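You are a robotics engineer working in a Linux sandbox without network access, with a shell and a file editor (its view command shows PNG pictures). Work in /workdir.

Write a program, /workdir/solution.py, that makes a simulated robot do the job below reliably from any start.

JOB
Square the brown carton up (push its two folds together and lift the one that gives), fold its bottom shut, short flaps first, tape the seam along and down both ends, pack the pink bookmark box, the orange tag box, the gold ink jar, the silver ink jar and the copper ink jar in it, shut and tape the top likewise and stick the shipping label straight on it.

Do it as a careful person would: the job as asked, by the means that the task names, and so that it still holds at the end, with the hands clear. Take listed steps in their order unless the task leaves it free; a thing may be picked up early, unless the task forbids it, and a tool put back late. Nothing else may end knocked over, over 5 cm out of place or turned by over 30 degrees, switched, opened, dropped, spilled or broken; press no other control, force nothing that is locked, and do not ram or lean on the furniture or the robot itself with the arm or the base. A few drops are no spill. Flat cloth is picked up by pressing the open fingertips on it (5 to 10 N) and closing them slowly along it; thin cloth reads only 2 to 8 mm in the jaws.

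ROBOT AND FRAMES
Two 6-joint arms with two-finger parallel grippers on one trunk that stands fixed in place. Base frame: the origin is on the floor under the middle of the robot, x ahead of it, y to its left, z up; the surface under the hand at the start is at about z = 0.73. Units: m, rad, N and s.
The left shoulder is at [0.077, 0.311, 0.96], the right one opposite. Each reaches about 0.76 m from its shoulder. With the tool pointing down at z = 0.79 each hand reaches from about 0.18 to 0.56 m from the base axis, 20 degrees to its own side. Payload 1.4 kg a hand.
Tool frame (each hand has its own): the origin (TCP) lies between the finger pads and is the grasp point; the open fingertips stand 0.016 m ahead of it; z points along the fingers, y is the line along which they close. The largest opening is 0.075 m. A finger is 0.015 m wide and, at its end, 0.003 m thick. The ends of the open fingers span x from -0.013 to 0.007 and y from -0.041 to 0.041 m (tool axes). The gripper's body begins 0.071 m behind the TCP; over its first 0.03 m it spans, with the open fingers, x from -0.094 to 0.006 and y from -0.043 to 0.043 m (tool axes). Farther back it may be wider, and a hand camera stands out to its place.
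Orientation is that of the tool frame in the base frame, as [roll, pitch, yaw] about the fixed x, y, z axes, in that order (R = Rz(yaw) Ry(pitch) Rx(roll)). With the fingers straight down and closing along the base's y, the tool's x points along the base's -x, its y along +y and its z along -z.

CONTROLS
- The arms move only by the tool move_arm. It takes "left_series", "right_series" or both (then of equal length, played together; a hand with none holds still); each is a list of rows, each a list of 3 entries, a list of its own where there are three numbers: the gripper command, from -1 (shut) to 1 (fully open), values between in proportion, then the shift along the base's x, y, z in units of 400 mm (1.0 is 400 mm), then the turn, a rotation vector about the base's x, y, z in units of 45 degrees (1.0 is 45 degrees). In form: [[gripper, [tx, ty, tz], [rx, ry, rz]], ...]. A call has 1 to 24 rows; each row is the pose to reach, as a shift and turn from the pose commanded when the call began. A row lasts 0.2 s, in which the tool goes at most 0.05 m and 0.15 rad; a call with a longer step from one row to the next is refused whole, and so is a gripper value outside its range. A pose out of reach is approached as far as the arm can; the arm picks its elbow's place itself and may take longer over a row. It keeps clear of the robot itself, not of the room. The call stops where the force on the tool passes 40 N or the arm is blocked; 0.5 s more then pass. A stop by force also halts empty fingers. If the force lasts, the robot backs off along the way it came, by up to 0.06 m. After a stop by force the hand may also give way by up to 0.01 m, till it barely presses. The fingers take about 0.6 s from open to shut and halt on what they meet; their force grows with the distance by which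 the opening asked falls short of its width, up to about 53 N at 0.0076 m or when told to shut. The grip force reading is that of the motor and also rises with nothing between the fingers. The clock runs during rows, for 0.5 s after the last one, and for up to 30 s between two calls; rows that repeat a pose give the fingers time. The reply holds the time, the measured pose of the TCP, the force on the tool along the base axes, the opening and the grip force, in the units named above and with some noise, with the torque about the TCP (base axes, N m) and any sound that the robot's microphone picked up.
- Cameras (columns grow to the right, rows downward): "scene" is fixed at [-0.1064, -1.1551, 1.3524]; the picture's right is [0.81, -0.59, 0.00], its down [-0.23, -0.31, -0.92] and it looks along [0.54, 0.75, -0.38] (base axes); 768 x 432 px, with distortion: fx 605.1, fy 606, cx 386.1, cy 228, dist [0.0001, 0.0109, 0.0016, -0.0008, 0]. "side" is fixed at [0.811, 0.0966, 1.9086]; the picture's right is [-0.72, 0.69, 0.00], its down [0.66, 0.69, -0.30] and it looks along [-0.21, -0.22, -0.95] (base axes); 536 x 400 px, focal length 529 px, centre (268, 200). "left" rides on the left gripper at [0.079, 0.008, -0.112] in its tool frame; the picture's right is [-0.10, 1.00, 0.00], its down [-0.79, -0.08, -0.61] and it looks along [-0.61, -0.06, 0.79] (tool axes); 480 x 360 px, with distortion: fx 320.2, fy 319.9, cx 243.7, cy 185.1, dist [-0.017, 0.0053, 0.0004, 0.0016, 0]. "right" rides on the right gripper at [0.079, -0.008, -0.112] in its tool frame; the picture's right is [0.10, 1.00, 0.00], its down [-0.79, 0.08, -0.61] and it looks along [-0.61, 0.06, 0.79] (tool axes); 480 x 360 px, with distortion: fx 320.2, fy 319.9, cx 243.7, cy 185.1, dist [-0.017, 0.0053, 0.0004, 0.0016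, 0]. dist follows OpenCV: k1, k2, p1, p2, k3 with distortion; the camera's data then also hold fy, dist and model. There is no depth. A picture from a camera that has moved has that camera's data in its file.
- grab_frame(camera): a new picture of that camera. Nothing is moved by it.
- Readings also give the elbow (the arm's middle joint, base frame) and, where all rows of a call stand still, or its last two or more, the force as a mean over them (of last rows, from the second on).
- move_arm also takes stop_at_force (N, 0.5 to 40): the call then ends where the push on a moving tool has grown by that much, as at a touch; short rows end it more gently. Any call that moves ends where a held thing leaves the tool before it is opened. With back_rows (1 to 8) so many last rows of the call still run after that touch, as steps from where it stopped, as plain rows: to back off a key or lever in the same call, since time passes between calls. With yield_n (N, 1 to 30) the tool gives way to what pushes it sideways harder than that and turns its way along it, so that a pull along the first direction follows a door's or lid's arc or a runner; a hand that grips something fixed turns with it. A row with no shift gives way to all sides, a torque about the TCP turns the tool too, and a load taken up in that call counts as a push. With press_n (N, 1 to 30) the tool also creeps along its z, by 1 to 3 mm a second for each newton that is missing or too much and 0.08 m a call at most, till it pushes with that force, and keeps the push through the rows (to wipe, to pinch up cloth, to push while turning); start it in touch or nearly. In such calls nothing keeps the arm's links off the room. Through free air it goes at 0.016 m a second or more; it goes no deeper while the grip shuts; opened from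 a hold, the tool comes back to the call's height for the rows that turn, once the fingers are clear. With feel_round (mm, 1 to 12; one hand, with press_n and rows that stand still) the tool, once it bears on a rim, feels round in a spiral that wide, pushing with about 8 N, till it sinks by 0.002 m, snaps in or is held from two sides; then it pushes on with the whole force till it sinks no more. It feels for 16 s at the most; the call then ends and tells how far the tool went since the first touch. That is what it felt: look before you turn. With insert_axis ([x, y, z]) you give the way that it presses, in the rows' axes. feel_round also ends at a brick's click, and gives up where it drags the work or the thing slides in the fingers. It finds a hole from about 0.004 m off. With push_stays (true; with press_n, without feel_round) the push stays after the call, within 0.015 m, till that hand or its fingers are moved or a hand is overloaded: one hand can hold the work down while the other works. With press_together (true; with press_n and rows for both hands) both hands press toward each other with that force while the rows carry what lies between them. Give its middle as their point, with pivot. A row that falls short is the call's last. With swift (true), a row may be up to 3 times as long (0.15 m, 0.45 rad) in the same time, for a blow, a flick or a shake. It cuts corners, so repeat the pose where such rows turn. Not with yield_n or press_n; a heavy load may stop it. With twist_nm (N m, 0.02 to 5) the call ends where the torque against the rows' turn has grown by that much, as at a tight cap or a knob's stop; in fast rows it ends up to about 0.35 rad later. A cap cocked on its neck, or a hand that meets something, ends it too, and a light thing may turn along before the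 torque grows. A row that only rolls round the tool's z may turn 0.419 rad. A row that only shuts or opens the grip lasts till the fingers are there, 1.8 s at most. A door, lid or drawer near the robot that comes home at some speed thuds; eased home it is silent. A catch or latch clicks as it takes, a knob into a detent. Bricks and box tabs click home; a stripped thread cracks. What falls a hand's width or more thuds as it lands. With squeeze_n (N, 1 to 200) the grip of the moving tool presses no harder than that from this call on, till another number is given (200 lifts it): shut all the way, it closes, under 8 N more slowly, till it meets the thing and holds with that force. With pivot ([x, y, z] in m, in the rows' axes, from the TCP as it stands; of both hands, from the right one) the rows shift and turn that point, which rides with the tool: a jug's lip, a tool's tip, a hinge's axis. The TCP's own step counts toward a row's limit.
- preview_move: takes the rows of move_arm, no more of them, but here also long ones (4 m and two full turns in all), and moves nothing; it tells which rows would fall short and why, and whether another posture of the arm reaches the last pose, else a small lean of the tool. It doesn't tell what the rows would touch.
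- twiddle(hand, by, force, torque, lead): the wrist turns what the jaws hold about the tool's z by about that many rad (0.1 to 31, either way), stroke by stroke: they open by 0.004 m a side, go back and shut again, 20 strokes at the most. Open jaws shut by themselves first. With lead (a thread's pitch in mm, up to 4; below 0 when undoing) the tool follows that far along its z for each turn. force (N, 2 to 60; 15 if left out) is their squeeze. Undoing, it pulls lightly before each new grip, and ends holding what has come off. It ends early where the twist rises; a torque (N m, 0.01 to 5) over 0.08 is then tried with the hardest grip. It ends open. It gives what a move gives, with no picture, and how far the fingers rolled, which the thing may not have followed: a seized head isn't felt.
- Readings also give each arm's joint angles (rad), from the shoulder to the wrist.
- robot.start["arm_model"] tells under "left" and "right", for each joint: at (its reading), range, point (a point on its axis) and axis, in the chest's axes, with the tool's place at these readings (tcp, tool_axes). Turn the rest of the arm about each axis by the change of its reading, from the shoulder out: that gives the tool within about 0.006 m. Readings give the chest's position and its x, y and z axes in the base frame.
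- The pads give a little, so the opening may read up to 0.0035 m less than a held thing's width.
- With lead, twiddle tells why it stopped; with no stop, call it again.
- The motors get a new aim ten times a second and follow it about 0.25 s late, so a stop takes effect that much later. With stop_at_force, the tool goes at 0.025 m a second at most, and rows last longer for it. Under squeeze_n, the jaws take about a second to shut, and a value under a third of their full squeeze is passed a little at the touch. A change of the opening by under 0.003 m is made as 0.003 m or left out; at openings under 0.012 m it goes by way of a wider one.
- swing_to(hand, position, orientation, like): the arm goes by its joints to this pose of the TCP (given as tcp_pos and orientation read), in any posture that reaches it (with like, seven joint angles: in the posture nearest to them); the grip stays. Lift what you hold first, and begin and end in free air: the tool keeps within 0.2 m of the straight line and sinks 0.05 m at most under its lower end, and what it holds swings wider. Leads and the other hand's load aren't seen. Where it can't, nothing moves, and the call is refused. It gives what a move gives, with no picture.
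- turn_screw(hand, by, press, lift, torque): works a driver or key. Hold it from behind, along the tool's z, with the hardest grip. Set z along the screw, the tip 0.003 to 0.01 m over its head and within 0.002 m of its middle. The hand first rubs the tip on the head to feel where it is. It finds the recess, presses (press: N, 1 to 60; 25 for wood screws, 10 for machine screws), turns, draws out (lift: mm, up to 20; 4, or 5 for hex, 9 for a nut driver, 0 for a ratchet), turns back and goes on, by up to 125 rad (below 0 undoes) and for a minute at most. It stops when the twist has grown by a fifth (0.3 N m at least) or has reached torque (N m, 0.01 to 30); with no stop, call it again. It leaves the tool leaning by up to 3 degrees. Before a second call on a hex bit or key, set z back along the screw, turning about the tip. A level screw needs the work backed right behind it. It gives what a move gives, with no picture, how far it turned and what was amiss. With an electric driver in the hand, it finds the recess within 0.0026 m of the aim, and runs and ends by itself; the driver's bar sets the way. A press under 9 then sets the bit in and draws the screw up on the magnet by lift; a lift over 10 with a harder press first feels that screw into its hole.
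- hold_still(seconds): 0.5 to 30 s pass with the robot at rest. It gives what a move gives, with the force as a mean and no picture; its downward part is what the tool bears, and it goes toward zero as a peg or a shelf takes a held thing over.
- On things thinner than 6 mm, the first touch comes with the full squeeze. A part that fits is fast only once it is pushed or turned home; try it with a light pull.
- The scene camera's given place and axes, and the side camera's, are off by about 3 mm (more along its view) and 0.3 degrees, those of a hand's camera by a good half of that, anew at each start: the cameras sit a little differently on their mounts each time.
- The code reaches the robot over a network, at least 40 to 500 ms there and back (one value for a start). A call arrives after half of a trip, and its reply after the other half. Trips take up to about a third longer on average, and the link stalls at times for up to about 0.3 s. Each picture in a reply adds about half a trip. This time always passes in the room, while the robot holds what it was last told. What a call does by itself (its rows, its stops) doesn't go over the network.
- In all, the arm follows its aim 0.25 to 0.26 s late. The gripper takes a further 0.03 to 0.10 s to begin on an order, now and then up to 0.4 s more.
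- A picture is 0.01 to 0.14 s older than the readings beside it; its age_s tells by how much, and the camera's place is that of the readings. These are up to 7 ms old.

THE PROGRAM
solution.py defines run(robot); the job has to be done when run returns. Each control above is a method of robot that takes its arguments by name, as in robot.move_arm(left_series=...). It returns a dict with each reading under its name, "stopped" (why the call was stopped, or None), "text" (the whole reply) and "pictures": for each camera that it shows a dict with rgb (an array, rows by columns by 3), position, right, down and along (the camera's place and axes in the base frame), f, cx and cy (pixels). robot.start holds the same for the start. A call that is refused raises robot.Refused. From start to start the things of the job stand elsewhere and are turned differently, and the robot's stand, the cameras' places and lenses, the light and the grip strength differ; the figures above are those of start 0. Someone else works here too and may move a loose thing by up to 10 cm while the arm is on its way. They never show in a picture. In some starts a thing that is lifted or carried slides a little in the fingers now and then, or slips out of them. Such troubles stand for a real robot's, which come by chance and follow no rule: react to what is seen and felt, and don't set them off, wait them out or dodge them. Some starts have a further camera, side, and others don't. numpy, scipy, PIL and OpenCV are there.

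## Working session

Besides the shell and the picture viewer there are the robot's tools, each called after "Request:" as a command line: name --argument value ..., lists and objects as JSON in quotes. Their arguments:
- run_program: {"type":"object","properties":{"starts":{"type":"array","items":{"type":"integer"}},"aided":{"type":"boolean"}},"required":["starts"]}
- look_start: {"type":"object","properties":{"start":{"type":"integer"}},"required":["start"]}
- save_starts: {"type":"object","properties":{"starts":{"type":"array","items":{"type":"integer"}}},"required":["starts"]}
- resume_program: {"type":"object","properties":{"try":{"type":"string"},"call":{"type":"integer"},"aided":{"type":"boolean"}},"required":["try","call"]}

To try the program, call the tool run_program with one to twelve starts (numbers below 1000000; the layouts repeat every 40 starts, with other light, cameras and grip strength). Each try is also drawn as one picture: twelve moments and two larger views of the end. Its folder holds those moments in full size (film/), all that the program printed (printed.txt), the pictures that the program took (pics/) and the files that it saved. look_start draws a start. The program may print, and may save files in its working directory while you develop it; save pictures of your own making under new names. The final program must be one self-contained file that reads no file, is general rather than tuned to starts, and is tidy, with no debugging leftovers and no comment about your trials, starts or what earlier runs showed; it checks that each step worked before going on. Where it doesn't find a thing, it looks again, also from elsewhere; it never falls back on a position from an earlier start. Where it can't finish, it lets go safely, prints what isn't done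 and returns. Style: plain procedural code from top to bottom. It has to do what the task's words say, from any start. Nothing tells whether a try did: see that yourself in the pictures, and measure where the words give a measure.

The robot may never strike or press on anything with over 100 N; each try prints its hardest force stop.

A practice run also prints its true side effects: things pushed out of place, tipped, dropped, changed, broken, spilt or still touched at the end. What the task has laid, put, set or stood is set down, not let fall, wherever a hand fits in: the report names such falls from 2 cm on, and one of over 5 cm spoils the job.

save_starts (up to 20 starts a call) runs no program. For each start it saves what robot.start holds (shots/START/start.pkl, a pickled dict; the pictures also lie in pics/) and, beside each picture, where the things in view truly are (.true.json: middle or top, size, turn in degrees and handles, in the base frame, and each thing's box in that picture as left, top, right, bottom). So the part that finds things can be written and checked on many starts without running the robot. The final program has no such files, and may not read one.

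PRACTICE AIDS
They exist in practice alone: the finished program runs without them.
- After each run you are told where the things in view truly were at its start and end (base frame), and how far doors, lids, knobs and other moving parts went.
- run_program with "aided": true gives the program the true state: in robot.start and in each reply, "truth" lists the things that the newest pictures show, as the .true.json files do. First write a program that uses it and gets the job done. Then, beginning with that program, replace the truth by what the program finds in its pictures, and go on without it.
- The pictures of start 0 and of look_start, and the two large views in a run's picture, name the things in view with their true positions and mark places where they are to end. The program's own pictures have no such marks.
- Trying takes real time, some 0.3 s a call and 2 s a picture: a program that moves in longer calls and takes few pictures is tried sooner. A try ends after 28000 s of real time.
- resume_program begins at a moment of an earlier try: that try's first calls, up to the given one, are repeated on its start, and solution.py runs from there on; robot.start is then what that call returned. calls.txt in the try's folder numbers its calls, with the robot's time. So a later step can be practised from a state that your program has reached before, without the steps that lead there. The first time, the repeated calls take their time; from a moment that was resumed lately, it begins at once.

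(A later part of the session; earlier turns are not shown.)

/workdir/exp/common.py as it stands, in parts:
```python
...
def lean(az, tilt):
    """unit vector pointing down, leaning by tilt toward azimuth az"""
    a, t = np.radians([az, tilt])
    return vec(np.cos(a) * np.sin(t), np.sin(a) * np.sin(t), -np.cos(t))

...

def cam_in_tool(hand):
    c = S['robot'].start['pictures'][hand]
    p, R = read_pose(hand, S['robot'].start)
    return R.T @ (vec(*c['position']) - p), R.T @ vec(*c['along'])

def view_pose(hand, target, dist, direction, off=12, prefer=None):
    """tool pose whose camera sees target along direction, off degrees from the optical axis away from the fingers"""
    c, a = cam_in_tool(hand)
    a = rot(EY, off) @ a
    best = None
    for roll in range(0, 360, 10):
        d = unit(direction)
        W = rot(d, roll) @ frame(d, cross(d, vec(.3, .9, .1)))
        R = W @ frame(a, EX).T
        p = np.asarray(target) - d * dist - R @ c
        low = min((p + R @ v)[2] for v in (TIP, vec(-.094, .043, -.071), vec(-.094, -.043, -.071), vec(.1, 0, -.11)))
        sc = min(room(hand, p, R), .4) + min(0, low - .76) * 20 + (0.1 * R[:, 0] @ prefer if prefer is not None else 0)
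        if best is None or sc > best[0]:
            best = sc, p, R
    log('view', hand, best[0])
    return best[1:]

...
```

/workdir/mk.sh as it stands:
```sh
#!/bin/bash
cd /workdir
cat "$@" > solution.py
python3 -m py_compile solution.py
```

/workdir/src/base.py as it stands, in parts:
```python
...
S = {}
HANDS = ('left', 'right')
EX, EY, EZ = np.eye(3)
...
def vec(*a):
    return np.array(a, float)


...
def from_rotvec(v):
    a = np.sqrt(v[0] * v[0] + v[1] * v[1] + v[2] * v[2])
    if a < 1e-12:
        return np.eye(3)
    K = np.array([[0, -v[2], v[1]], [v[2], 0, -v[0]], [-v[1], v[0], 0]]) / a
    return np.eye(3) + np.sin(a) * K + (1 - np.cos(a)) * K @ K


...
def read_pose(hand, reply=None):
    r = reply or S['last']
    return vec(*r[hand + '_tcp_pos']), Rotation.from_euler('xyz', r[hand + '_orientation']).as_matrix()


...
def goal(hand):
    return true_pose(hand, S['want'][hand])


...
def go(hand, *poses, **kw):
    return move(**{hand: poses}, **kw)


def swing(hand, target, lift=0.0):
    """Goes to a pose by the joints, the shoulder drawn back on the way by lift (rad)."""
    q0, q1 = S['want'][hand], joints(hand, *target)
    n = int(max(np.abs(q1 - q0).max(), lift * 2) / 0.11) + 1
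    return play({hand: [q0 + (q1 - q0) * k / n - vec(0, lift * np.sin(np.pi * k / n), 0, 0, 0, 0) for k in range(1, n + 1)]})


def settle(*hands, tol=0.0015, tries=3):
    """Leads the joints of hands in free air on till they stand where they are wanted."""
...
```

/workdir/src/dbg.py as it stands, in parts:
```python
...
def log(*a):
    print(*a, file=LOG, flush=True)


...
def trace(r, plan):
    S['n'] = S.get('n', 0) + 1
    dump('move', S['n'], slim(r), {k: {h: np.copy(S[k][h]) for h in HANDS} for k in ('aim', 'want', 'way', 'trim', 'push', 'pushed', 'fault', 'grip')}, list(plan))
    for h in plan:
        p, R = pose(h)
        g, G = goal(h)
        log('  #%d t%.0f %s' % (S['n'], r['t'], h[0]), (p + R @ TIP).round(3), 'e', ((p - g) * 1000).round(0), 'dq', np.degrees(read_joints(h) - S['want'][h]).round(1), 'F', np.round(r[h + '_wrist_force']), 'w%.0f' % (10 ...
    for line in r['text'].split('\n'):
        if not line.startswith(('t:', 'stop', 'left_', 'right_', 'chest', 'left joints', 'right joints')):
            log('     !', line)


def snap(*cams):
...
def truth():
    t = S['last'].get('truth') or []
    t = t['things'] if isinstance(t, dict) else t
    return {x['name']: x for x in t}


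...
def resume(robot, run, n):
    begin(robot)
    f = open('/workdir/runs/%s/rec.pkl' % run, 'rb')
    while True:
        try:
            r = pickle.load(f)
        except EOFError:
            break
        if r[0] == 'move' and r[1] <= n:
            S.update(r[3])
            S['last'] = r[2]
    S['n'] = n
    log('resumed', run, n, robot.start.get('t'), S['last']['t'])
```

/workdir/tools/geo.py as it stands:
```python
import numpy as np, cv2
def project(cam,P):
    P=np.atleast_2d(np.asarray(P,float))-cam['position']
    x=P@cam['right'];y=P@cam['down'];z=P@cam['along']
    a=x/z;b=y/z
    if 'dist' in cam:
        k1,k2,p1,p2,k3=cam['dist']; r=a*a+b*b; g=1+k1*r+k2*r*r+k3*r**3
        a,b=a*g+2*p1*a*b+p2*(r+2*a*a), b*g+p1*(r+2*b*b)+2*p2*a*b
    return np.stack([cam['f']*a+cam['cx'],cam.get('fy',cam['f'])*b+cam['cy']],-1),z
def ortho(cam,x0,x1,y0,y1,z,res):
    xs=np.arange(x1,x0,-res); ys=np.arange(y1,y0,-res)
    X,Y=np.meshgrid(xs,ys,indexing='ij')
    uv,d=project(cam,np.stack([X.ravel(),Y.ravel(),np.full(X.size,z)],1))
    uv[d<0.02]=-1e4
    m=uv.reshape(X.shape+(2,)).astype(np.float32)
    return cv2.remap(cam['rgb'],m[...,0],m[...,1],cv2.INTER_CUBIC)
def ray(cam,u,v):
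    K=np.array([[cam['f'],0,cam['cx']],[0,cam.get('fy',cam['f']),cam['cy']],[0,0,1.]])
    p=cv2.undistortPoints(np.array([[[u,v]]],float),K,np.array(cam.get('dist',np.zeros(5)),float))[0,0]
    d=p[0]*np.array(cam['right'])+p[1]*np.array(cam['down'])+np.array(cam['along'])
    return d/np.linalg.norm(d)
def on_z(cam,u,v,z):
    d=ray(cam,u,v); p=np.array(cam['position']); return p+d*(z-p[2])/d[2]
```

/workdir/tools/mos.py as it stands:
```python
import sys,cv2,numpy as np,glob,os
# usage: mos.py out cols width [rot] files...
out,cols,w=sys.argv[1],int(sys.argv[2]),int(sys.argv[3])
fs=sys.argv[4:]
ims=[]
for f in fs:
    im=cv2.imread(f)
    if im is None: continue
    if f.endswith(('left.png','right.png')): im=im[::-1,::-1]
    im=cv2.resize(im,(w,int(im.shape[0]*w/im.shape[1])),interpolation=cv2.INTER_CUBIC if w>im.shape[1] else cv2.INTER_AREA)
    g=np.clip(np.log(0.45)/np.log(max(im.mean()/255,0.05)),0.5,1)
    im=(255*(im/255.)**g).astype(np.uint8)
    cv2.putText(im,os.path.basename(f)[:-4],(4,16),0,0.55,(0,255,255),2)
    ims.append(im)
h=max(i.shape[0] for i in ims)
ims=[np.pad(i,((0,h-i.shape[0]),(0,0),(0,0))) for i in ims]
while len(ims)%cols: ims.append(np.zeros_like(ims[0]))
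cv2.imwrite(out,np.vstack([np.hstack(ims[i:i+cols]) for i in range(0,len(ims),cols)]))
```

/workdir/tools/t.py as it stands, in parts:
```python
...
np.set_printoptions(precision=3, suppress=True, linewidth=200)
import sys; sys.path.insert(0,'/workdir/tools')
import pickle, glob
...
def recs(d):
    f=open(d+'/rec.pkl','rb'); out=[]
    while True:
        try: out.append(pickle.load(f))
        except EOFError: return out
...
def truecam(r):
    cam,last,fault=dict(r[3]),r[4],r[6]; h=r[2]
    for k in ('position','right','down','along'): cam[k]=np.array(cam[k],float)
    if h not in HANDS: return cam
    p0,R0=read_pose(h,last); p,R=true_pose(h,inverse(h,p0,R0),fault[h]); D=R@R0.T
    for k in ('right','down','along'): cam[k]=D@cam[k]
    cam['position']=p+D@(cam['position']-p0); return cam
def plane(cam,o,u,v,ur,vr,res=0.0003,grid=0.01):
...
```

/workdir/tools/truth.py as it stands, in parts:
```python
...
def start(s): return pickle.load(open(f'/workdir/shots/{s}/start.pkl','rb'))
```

```bash
cd /workdir; ls runs/005_start3/pics; python3 - <<'EOF'
exec(open('tools/t.py').read())
import json
for f in sorted(glob.glob('runs/005_start3/pics/*.json')):
    if 'true' in f: continue
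    j=json.load(open(f)); print(f[-16:], j.get('position'), j.get('along'))
EOF
```

```text
000_left.json
000_left.png
000_right.json
000_right.png
000_scene.json
000_scene.png
000_side.json
000_side.png
001_side.json
001_side.png
004_right.json
004_right.png
006_right.json
006_right.png
010_right.json
010_right.png
013_right.json
013_right.png
016_right.json
016_right.png
020_right.json
020_right.png
023_right.json
023_right.png
025_right.json
025_right.png
028_right.json
028_right.png
030_right.json
030_right.png
034_left.json
034_left.png
037_left.json
037_left.png
039_left.json
039_left.png
cs/000_left.json [0.2385, 0.1087, 1.0859] [0.6033, -0.079, -0.7937]
s/000_right.json [0.2174, -0.1629, 1.1045] [0.6021, 0.0745, -0.7949]
s/000_scene.json [0.3044, 0.7327, 1.1636] [0.0787, -0.9203, -0.3831]
cs/000_side.json [0.7434, -0.3157, 1.7257] [-0.3158, 0.214, -0.9244]
cs/001_side.json [0.7434, -0.3157, 1.7257] [-0.3158, 0.214, -0.9244]
s/004_right.json [0.4114, -0.565, 1.059] [0.0423, 0.2749, -0.9605]
s/006_right.json [0.5191, -0.5785, 0.9795] [-0.0067, 0.2725, -0.9622]
s/010_right.json [0.5064, -0.4836, 0.9426] [0.0591, -0.7401, -0.67]
s/013_right.json [0.4249, -0.5013, 0.9192] [0.7315, -0.3199, -0.6022]
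s/016_right.json [0.5889, -0.4669, 0.923] [-0.4033, -0.7279, -0.5545]
s/020_right.json [0.4859, -0.6476, 0.9593] [0.2292, 0.5343, -0.8136]
s/023_right.json [0.4324, -0.6184, 0.9461] [0.6005, 0.3719, -0.7079]
s/025_right.json [0.3239, -0.6006, 1.0151] [0.2495, 0.1723, -0.953]
s/028_right.json [0.3025, -0.69, 0.9547] [0.3656, 0.6132, -0.7002]
s/030_right.json [0.2893, -0.4825, 0.9374] [0.5963, -0.4431, -0.6693]
cs/034_left.json [0.4761, 0.0854, 0.9899] [0.5032, 0.0379, -0.8634]
cs/037_left.json [0.5104, 0.2161, 0.9272] [0.2082, -0.9243, -0.3198]
cs/039_left.json [0.3658, 0.1187, 0.8716] [0.9438, -0.3248, -0.0616]
```

```bash
cd /workdir; python3 tools/mos.py v/a.png 3 600 $(ls runs/005_start3/pics/0{04,06,10,13,16,20,23,25,28}_right.png)
```

```text
(no output)
```

View /workdir/v/a.png

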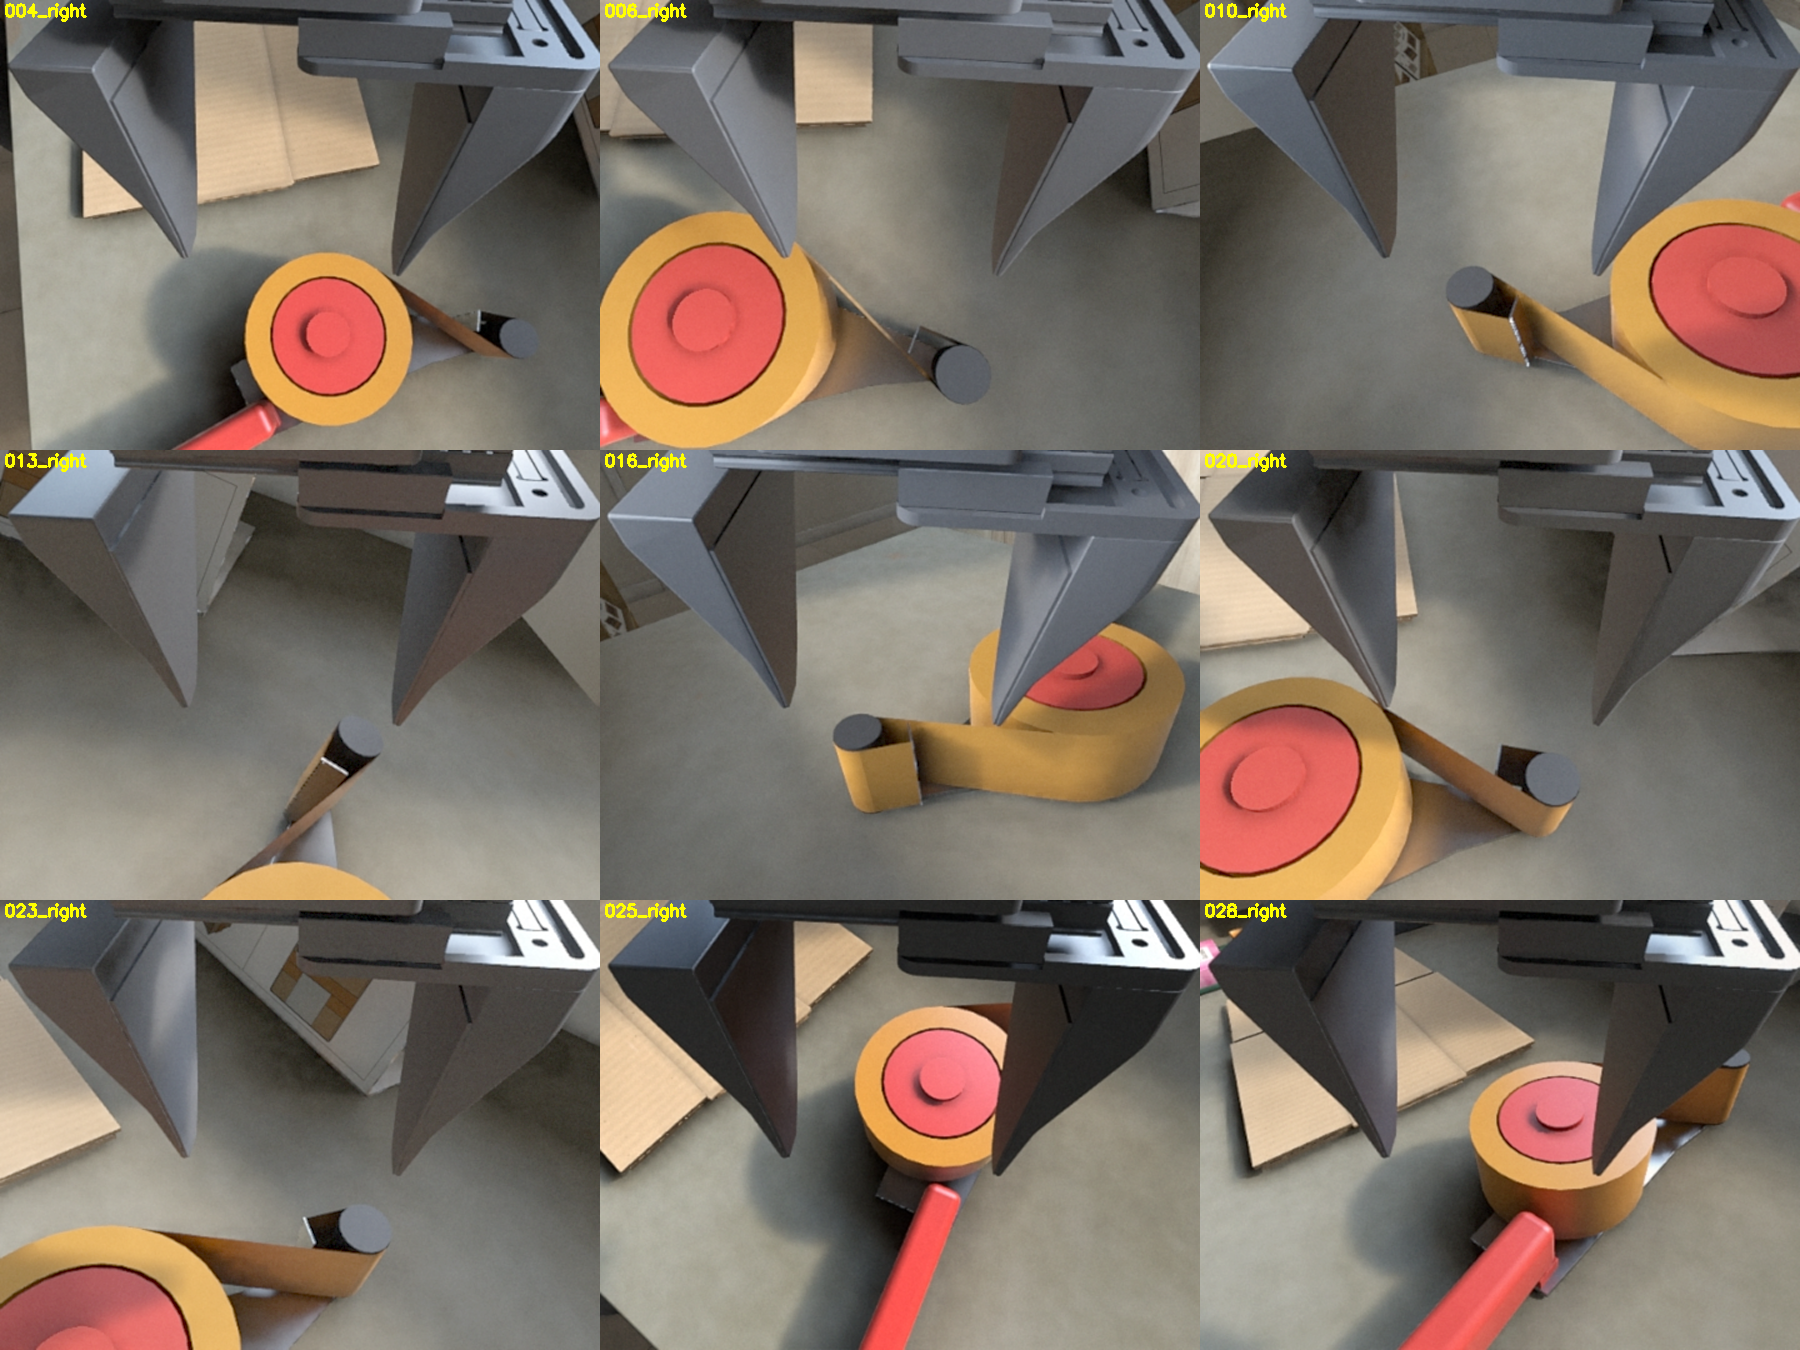

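```bash
cd /workdir; cat > exp/g1.py <<'EOF'

def run(robot):
    resume(robot, '025_start37', 76); S['last'] = robot.start; S['n'] = 77
    for h in HANDS: S['push'][h] = S['push'][h] * 0
    p, R = goal('left'); go('left', (p + vec(0, .02, .02), R), (p + vec(-.02, .04, .12), R))
    p, R = goal('right'); go('right', (p + vec(0, -.04, .02), R))
    S['grip']['right'] = 1
    for t, d, dist, pref in (([.66, -.51, .78], [0.01, 0, -1], .19, -EY), ([.56, -.535, .78], [0.01, 0, -1], .22, -EY), ([.45, -.57, .77], [0.01, 0, -1], .22, -EY),
                       ([.47, -.57, .755], lean(-70, 50), .2, None), ([.65, -.51, .76], lean(-60, 45), .2, None), ([.45, -.57, .755], lean(10, 45), .22, None)):
        g = view_pose('right', t, dist, d, prefer=pref)
        p, R = goal('right')
        swing('right', g, .15); settle('right'); snap('right')
    log(truth().get('red tape gun'))
EOF
./mk.sh src/base.py src/dbg.py exp/common.py exp/g1.py
```

```text
(no output)
```

Request:
resume_program --try "025_start37" --call 77 --aided true

```text
start 37: the program crashed; ended at 104 s after 2 calls; force stops 7, the hardest at 40 N; side effects: none; picture: runs/026_start37/film.png
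truly, at the start (base frame, m): brown carton middle [0.46, -0.155, 0.732], turned -90.0 degrees; pink bookmark box middle [0.385, 0.105, 0.746], turned -90.0 degrees; brown carton inside top [0.415, -0.155, 0.808], turned -90.0 degrees; orange tag box middle [0.47, 0.105, 0.75], turned -90.0 degrees; gold ink jar middle [0.548, 0.169, 0.754], turned -90.0 degrees; silver ink jar middle [0.548, 0.105, 0.754], turned -90.0 degrees; copper ink jar middle [0.548, 0.041, 0.754], turned -90.0 degrees; shipping label middle [0.677, 0.04, 0.805], turned -90.0 degrees; brown carton left bottom flap middle [0.375, -0.12, 0.738], turned to 0.0 degrees (shut 90.0, open 0.0); brown carton front bottom flap middle [0.371, -0.155, 0.732], turned to 0.0 degrees (shut 90.0, open 0.0); brown carton left wall middle [0.46, -0.12, 0.738], turned to 2.0 degrees (shut 90.0, open 0.0); brown carton back bottom flap middle [0.371, -0.305, 0.741], turned to 0.0 degrees (shut 90.0, open 0.0); brown carton right bottom flap middle [0.375, -0.34, 0.734], turned to -0.0 degrees (shut 90.0, open 0.0); brown carton back wall middle [0.46, -0.305, 0.741], turned to 178.0 degrees (shut 90.0, open 0.0); brown carton left top flap middle [0.545, -0.12, 0.738], turned to 0.0 degrees (shut 90.0, open 0.0); brown carton right wall middle [0.46, -0.34, 0.734], turned to 2.0 degrees (shut 90.0, open 0.0)
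truly, at the end (base frame, m): brown carton middle [0.456, -0.279, 0.732], turned -89.0 degrees; pink bookmark box middle [0.385, 0.105, 0.746], turned -90.0 degrees; brown carton inside top [0.411, -0.28, 0.808], turned -89.0 degrees; orange tag box middle [0.47, 0.105, 0.75], turned -90.0 degrees; gold ink jar middle [0.548, 0.169, 0.754], turned -90.0 degrees; silver ink jar middle [0.548, 0.105, 0.754], turned -90.0 degrees; copper ink jar middle [0.559, 0.056, 0.753], turned 165.0 degrees; shipping label middle [0.677, 0.04, 0.805], turned -90.0 degrees; brown carton right wall middle [0.458, -0.399, 0.808], turned to 83.8 degrees (shut 90.0, open 0.0); brown carton left wall middle [0.454, -0.175, 0.808], turned to 83.8 degrees (shut 90.0, open 0.0); brown carton left bottom flap middle [0.369, -0.177, 0.808], turned to 0.0 degrees (shut 90.0, open 0.0); brown carton right bottom flap middle [0.373, -0.4, 0.808], turned to -0.0 degrees (shut 90.0, open 0.0); brown carton right top flap middle [0.543, -0.397, 0.808], turned to -0.0 degrees (shut 90.0, open 0.0); brown carton back wall middle [0.456, -0.295, 0.885], turned to 96.2 degrees (shut 90.0, open 0.0); brown carton left top flap middle [0.539, -0.175, 0.808], turned to 1.3 degrees (shut 90.0, open 0.0); brown carton back bottom flap middle [0.368, -0.296, 0.885], turned to 0.0 degrees (shut 90.0, open 0.0)
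truly, parts that move: brown carton left bottom flap turns from 90 (shut) to 0 (open) degrees: 0 at the start, 0 to 0 on the way, 0 at the end; brown carton front bottom flap turns from 90 (shut) to 0 (open) degrees: 0 at the start, 0 to 0 on the way, 0 at the end; brown carton left wall turns from 90 (shut) to 0 (open) degrees: 2 at the start, 2 to 135 on the way, 83.8 at the end; brown carton back bottom flap turns from 90 (shut) to 0 (open) degrees: 0 at the start, 0 to 0 on the way, 0 at the end; brown carton right bottom flap turns from 90 (shut) to 0 (open) degrees: -0 at the start, -0 to -0 on the way, -0 at the end; brown carton back wall turns from 90 (shut) to 0 (open) degrees: 178 at the start, 45 to 178 on the way, 96.2 at the end; brown carton left top flap turns from 90 (shut) to 0 (open) degrees: 0 at the start, 0 to 2 on the way, 1.3 at the end; brown carton right wall turns from 90 (shut) to 0 (open) degrees: 2 at the start, 2 to 135 on the way, 83.8 at the end
Traceback (most recent call last):
  File "solution.py", line 383, in run
    g = view_pose('right', t, dist, d, prefer=pref)
  File "solution.py", line 340, in view_pose
    c, a = cam_in_tool(hand)
           ~~~~~~~~~~~^^^^^^
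  File "solution.py", line 334, in cam_in_tool
    c = S['robot'].start['pictures'][hand]
        ~~~~~~~~~~~~~~~~~~~~~~~~~~~~^^^^^^
KeyError: 'right'
```

```bash
cd /workdir; d=$(ls -d runs/* | tail -1); tail -1 $d/log.txt; python3 - <<EOF
exec(open('tools/t.py').read())
r=[x for x in recs('$d') if x[0]=='snap']
o=vec(.53,-.55,0)
a=plane(truecam(r[0]),o+.785*EZ,EX,-EY,(0.04,.19),(-.09,.03),res=.00025)
b=plane(truecam(r[1]),o+.785*EZ,EX,-EY,(-.05,.1),(-.09,.03),res=.00025)
c=plane(truecam(r[2]),o+.772*EZ,EX,-EY,(-.17,-.02),(-.03,.09),res=.00025)
d=[cv2.resize(x[3]['rgb'][...,::-1],(600,480)) for x in r[3:]]
cv2.imwrite('v/a.png',np.vstack([np.hstack([x[:480,:600] for x in (a,b,c)]),np.hstack(d)]))
EOF
```

```text
  #79 t104 r [ 0.457 -0.434  0.892] e [-3.  1. -2.] dq [-0.4  0.   0.4  0.   0.8 -0.5] F [-4.  1. -1.] w0 Traceback (most recent call last):
  File "<stdin>", line 4, in <module>
IndexError: list index out of range
```

View /workdir/v/a.png

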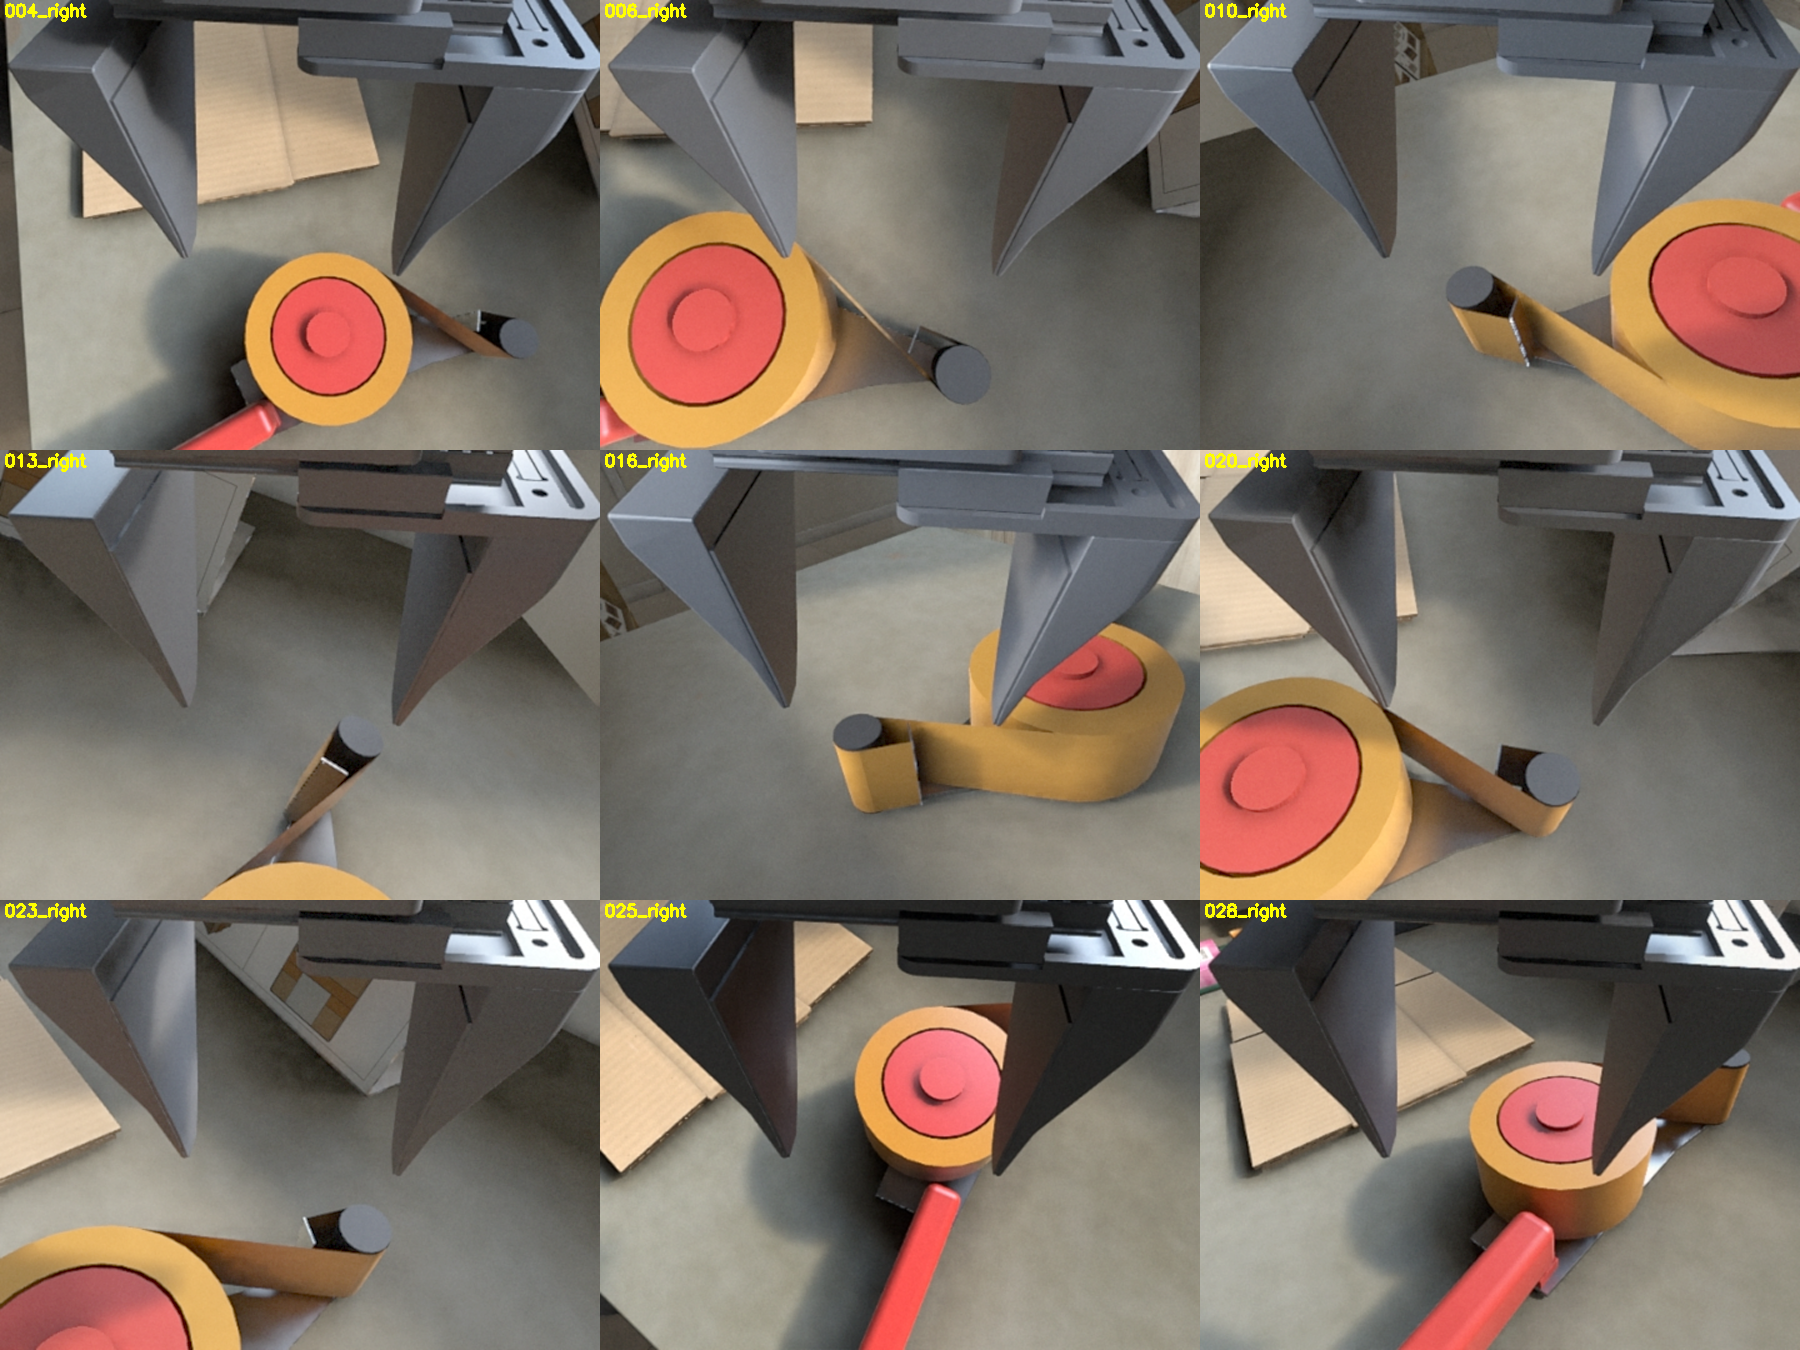

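```bash
cd /workdir; python3 - <<'EOF'
s=open('exp/common.py').read()
a=s.index('def cam_in_tool'); b=s.index('def view_pose')
s=s[:a]+'''def cam_in_tool(hand):
    k = 1 if hand == 'left' else -1
    return vec(.079, .008 * k, -.112), vec(-.61, -.06 * k, .79)

'''+s[b:]
open('exp/common.py','w').write(s)
EOF
./mk.sh src/base.py src/dbg.py exp/common.py exp/g1.py
```

```text
(no output)
```

Request:
resume_program --try "025_start37" --call 77 --aided true

```text
start 37: the program crashed; ended at 104 s after 2 calls; force stops 0; side effects: none; picture: runs/027_start37/film.png
truly, at the start (base frame, m): brown carton middle [0.46, -0.155, 0.732], turned -90.0 degrees; pink bookmark box middle [0.385, 0.105, 0.746], turned -90.0 degrees; brown carton inside top [0.415, -0.155, 0.808], turned -90.0 degrees; orange tag box middle [0.47, 0.105, 0.75], turned -90.0 degrees; gold ink jar middle [0.548, 0.169, 0.754], turned -90.0 degrees; silver ink jar middle [0.548, 0.105, 0.754], turned -90.0 degrees; copper ink jar middle [0.548, 0.041, 0.754], turned -90.0 degrees; shipping label middle [0.677, 0.04, 0.805], turned -90.0 degrees; brown carton left bottom flap middle [0.375, -0.12, 0.738], turned to 0.0 degrees (shut 90.0, open 0.0); brown carton front bottom flap middle [0.371, -0.155, 0.732], turned to 0.0 degrees (shut 90.0, open 0.0); brown carton left wall middle [0.46, -0.12, 0.738], turned to 2.0 degrees (shut 90.0, open 0.0); brown carton back bottom flap middle [0.371, -0.305, 0.741], turned to 0.0 degrees (shut 90.0, open 0.0); brown carton right bottom flap middle [0.375, -0.34, 0.734], turned to -0.0 degrees (shut 90.0, open 0.0); brown carton back wall middle [0.46, -0.305, 0.741], turned to 178.0 degrees (shut 90.0, open 0.0); brown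 carton left top flap middle [0.545, -0.12, 0.738], turned to 0.0 degrees (shut 90.0, open 0.0); brown carton right wall middle [0.46, -0.34, 0.734], turned to 2.0 degrees (shut 90.0, open 0.0)
truly, at the end (base frame, m): brown carton middle [0.456, -0.279, 0.732], turned -89.0 degrees; pink bookmark box middle [0.385, 0.105, 0.746], turned -90.0 degrees; brown carton inside top [0.411, -0.28, 0.808], turned -89.0 degrees; orange tag box middle [0.47, 0.105, 0.75], turned -90.0 degrees; gold ink jar middle [0.548, 0.169, 0.754], turned -90.0 degrees; silver ink jar middle [0.548, 0.105, 0.754], turned -90.0 degrees; copper ink jar middle [0.559, 0.056, 0.753], turned 165.0 degrees; shipping label middle [0.677, 0.04, 0.805], turned -90.0 degrees; brown carton right wall middle [0.458, -0.398, 0.808], turned to 84.1 degrees (shut 90.0, open 0.0); brown carton left wall middle [0.454, -0.175, 0.808], turned to 84.1 degrees (shut 90.0, open 0.0); brown carton left bottom flap middle [0.369, -0.176, 0.808], turned to 0.0 degrees (shut 90.0, open 0.0); brown carton right bottom flap middle [0.373, -0.4, 0.808], turned to -0.0 degrees (shut 90.0, open 0.0); brown carton right top flap middle [0.543, -0.397, 0.808], turned to -0.0 degrees (shut 90.0, open 0.0); brown carton back wall middle [0.456, -0.294, 0.885], turned to 95.9 degrees (shut 90.0, open 0.0); brown carton left top flap middle [0.539, -0.174, 0.808], turned to 1.3 degrees (shut 90.0, open 0.0); brown carton back bottom flap middle [0.367, -0.296, 0.885], turned to 0.0 degrees (shut 90.0, open 0.0)
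truly, parts that move: brown carton left bottom flap turns from 90 (shut) to 0 (open) degrees: 0 at the start, 0 to 0 on the way, 0 at the end; brown carton front bottom flap turns from 90 (shut) to 0 (open) degrees: 0 at the start, 0 to 0 on the way, 0 at the end; brown carton left wall turns from 90 (shut) to 0 (open) degrees: 2 at the start, 2 to 89.8 on the way, 84.1 at the end; brown carton back bottom flap turns from 90 (shut) to 0 (open) degrees: 0 at the start, 0 to 0 on the way, 0 at the end; brown carton right bottom flap turns from 90 (shut) to 0 (open) degrees: -0 at the start, -0 to -0 on the way, -0 at the end; brown carton back wall turns from 90 (shut) to 0 (open) degrees: 178 at the start, 90.2 to 178 on the way, 95.9 at the end; brown carton left top flap turns from 90 (shut) to 0 (open) degrees: 0 at the start, 0 to 1.3 on the way, 1.3 at the end; brown carton right wall turns from 90 (shut) to 0 (open) degrees: 2 at the start, 2 to 89.8 on the way, 84.1 at the end
Traceback (most recent call last):
  File "solution.py", line 384, in run
    swing('right', g, .15); settle('right'); snap('right')
    ~~~~~^^^^^^^^^^^^^^^^^
  File "solution.py", line 218, in swing
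    return play({hand: [q0 + (q1 - q0) * k / n - vec(0, lift * np.sin(np.pi * k / n), 0, 0, 0, 0) for k in range(1, n + 1)]})
  File "solution.py", line 166, in play
    raise Trouble('a pose is out of the %s arm\'s reach' % h)
<run_path>.Trouble: a pose is out of the right arm's reach
```

```bash
cd /workdir; d=$(ls -d runs/* | tail -1); tail -1 $d/log.txt; python3 - <<EOF
exec(open('tools/t.py').read())
r=[x for x in recs('$d') if x[0]=='snap']
o=vec(.53,-.55,0)
a=plane(truecam(r[0]),o+.785*EZ,EX,-EY,(0.04,.19),(-.09,.03),res=.00025)
b=plane(truecam(r[1]),o+.785*EZ,EX,-EY,(-.05,.1),(-.09,.03),res=.00025)
c=plane(truecam(r[2]),o+.772*EZ,EX,-EY,(-.17,-.02),(-.03,.09),res=.00025)
d=[cv2.resize(x[3]['rgb'][...,::-1],(600,480)) for x in r[3:]]
cv2.imwrite('v/a.png',np.vstack([np.hstack([x[:480,:600] for x in (a,b,c)]),np.hstack(d)]))
EOF
```

```text
view right -0.1369953570881299Traceback (most recent call last):
  File "<stdin>", line 4, in <module>
IndexError: list index out of range
```

```bash
cd /workdir; cat > tools/dry.py <<'EOF'
"""dry.py [run n | start]: plays solution.py against an ideal arm to find errors and reach problems"""
import sys, os, pickle, copy, numpy as np
from scipy.spatial.transform import Rotation as Ro
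sys.path.insert(0, '/workdir/tools')
os.makedirs('/tmp/dry', exist_ok=True); os.chdir('/tmp/dry')
def recs(d):
    f = open(d + '/rec.pkl', 'rb'); out = []
    while True:
        try: out.append(pickle.load(f))
        except EOFError: return out
class Robot:
    class Refused(Exception): pass
    def __init__(s):
        s.n = 0
        st = pickle.load(open('/workdir/shots/%d/start.pkl' % (int(sys.argv[1].split('start')[-1]) % 40), 'rb'))
        s.pics = st['pictures']
        if len(sys.argv) > 2:
            rs = [r for r in recs('/workdir/runs/' + sys.argv[1]) if r[1] <= int(sys.argv[2])]
            st = dict([r for r in rs if r[0] == 'move'][-1][2], pictures={})
        else:
            import json
            st['truth'] = json.load(open('/workdir/shots/%d/pics/000_scene.true.json' % (int(sys.argv[1]) % 40)))['things']
        s.start = st; s.now = copy.deepcopy({k: v for k, v in st.items() if k != 'pictures'})
    def reply(s):
        s.n += 1
        return dict(copy.deepcopy(s.now), stopped=None, text='', pictures={})
    def move_arm(s, **k):
        for h in ('left', 'right'):
            rows = k.get(h + '_series')
            if not rows: continue
            assert 1 <= len(rows) <= 24
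            g, t, r = rows[-1]
            s.now[h + '_tcp_pos'] = list(np.array(s.now[h + '_tcp_pos']) + .4 * np.array(t))
            s.now[h + '_orientation'] = list((Ro.from_rotvec(np.array(r) * np.pi / 4) * Ro.from_euler('xyz', s.now[h + '_orientation'])).as_euler('xyz'))
            s.now[h + '_gripper_width'] = max(float(os.environ.get('W', 0)), (g + 1) * .0375)
            n = len(rows)
        s.now['t'] += .2 * n + .5
        return s.reply()
    def hold_still(s, seconds): return s.reply()
    def grab_frame(s, camera): return dict(s.reply(), pictures={camera: s.pics.get(camera, s.pics['scene'])})
import runpy
r = Robot()
runpy.run_path('/workdir/solution.py')['run'](r)
print('dry ok', r.n, 'calls', round(r.now['t']), 's')
EOF
python3 - <<'EOF'
s=open('/workdir/exp/g1.py').read()
s=s.replace("([.66, -.51, .78], [0.01, 0, -1], .19, -EY), ([.56, -.535, .78], [0.01, 0, -1], .22, -EY)","([.65, -.51, .78], lean(0, 28), .19, -EY), ([.56, -.535, .78], lean(0, 10), .22, -EY)")
open('/workdir/exp/g1.py','w').write(s)
EOF
./mk.sh src/base.py src/dbg.py exp/common.py exp/g1.py; python3 tools/dry.py 025_start37 77 2>&1 | tail -3; grep view /tmp/dry/log.txt
```

```text
dry ok 34 calls 142 s
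view right 0.48519624948003093
view right 0.4851676472792784
view right 0.4792451745669456
view right 0.4
view right 0.4
view right 0.4
```

Request:
resume_program --try "025_start37" --call 77 --aided true

```text
start 37: the program ran to its end; ended at 145 s after 33 calls; force stops 0; side effects: none; picture: runs/028_start37/film.png
truly, at the start (base frame, m): brown carton middle [0.46, -0.155, 0.732], turned -90.0 degrees; pink bookmark box middle [0.385, 0.105, 0.746], turned -90.0 degrees; brown carton inside top [0.415, -0.155, 0.808], turned -90.0 degrees; orange tag box middle [0.47, 0.105, 0.75], turned -90.0 degrees; gold ink jar middle [0.548, 0.169, 0.754], turned -90.0 degrees; silver ink jar middle [0.548, 0.105, 0.754], turned -90.0 degrees; copper ink jar middle [0.548, 0.041, 0.754], turned -90.0 degrees; shipping label middle [0.677, 0.04, 0.805], turned -90.0 degrees; brown carton left bottom flap middle [0.375, -0.12, 0.738], turned to 0.0 degrees (shut 90.0, open 0.0); brown carton front bottom flap middle [0.371, -0.155, 0.732], turned to 0.0 degrees (shut 90.0, open 0.0); brown carton left wall middle [0.46, -0.12, 0.738], turned to 2.0 degrees (shut 90.0, open 0.0); brown carton back bottom flap middle [0.371, -0.305, 0.741], turned to 0.0 degrees (shut 90.0, open 0.0); brown carton right bottom flap middle [0.375, -0.34, 0.734], turned to -0.0 degrees (shut 90.0, open 0.0); brown carton back wall middle [0.46, -0.305, 0.741], turned to 178.0 degrees (shut 90.0, open 0.0); brown carton left top flap middle [0.545, -0.12, 0.738], turned to 0.0 degrees (shut 90.0, open 0.0); brown carton right wall middle [0.46, -0.34, 0.734], turned to 2.0 degrees (shut 90.0, open 0.0)
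truly, at the end (base frame, m): brown carton middle [0.329, -0.196, 0.732], turned -73.0 degrees; pink bookmark box middle [0.385, 0.105, 0.746], turned -90.0 degrees; brown carton inside top [0.287, -0.209, 0.808], turned -73.0 degrees; orange tag box middle [0.47, 0.105, 0.75], turned -90.0 degrees; gold ink jar middle [0.548, 0.169, 0.754], turned -90.0 degrees; silver ink jar middle [0.548, 0.105, 0.754], turned -90.0 degrees; copper ink jar middle [0.559, 0.056, 0.753], turned 165.0 degrees; shipping label middle [0.677, 0.04, 0.805], turned -90.0 degrees; brown carton left top flap middle [0.39, -0.106, 0.796], turned to 1.1 degrees (shut 90.0, open 0.0); brown carton left wall middle [0.309, -0.13, 0.796], turned to 55.3 degrees (shut 90.0, open 0.0); brown carton front top flap middle [0.414, -0.17, 0.732], turned to 1.1 degrees (shut 90.0, open 0.0); red tape gun middle [0.533, -0.555, 0.759], turned 7.0 degrees; brown carton back top flap middle [0.439, -0.251, 0.858], turned to 1.5 degrees (shut 90.0, open 0.0); brown carton right wall middle [0.375, -0.344, 0.794], turned to 55.3 degrees (shut 90.0, open 0.0); brown carton right bottom flap middle [0.294, -0.369, 0.794], turned to -0.0 degrees (shut 90.0, open 0.0); brown carton back wall middle [0.355, -0.278, 0.859], turned to 124.7 degrees (shut 90.0, open 0.0)
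truly, parts that move: brown carton left bottom flap turns from 90 (shut) to 0 (open) degrees: 0 at the start, 0 to 0 on the way, 0 at the end; brown carton front bottom flap turns from 90 (shut) to 0 (open) degrees: 0 at the start, 0 to 0 on the way, 0 at the end; brown carton left wall turns from 90 (shut) to 0 (open) degrees: 2 at the start, 2 to 89.8 on the way, 55.3 at the end; brown carton back bottom flap turns from 90 (shut) to 0 (open) degrees: 0 at the start, 0 to 0 on the way, 0 at the end; brown carton right bottom flap turns from 90 (shut) to 0 (open) degrees: -0 at the start, -0 to -0 on the way, -0 at the end; brown carton back wall turns from 90 (shut) to 0 (open) degrees: 178 at the start, 90.2 to 178 on the way, 124.7 at the end; brown carton left top flap turns from 90 (shut) to 0 (open) degrees: 0 at the start, 0 to 1.3 on the way, 1.1 at the end; brown carton right wall turns from 90 (shut) to 0 (open) degrees: 2 at the start, 2 to 89.8 on the way, 55.3 at the end
```

```bash
cd /workdir; d=$(ls -d runs/* | tail -1); tail -1 $d/log.txt; python3 - <<EOF
exec(open('tools/t.py').read())
r=[x for x in recs('$d') if x[0]=='snap']
o=vec(.53,-.55,0)
a=plane(truecam(r[0]),o+.785*EZ,EX,-EY,(0.04,.19),(-.09,.03),res=.00025)
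b=plane(truecam(r[1]),o+.785*EZ,EX,-EY,(-.05,.1),(-.09,.03),res=.00025)
c=plane(truecam(r[2]),o+.772*EZ,EX,-EY,(-.17,-.02),(-.03,.09),res=.00025)
d=[cv2.resize(x[3]['rgb'][...,::-1],(600,480)) for x in r[3:]]
cv2.imwrite('v/a.png',np.vstack([np.hstack([x[:480,:600] for x in (a,b,c)]),np.hstack(d)]))
EOF
```

```text
{'name': 'red tape gun', 'centre': [0.533, -0.555, 0.759], 'size': [0.307, 0.125, 0.058], 'yaw': 7.0, 'tilt': 0, 'foot_top_z': [0.73, 0.788], 'handles': [[0.443, -0.584, 0.759]]}
```

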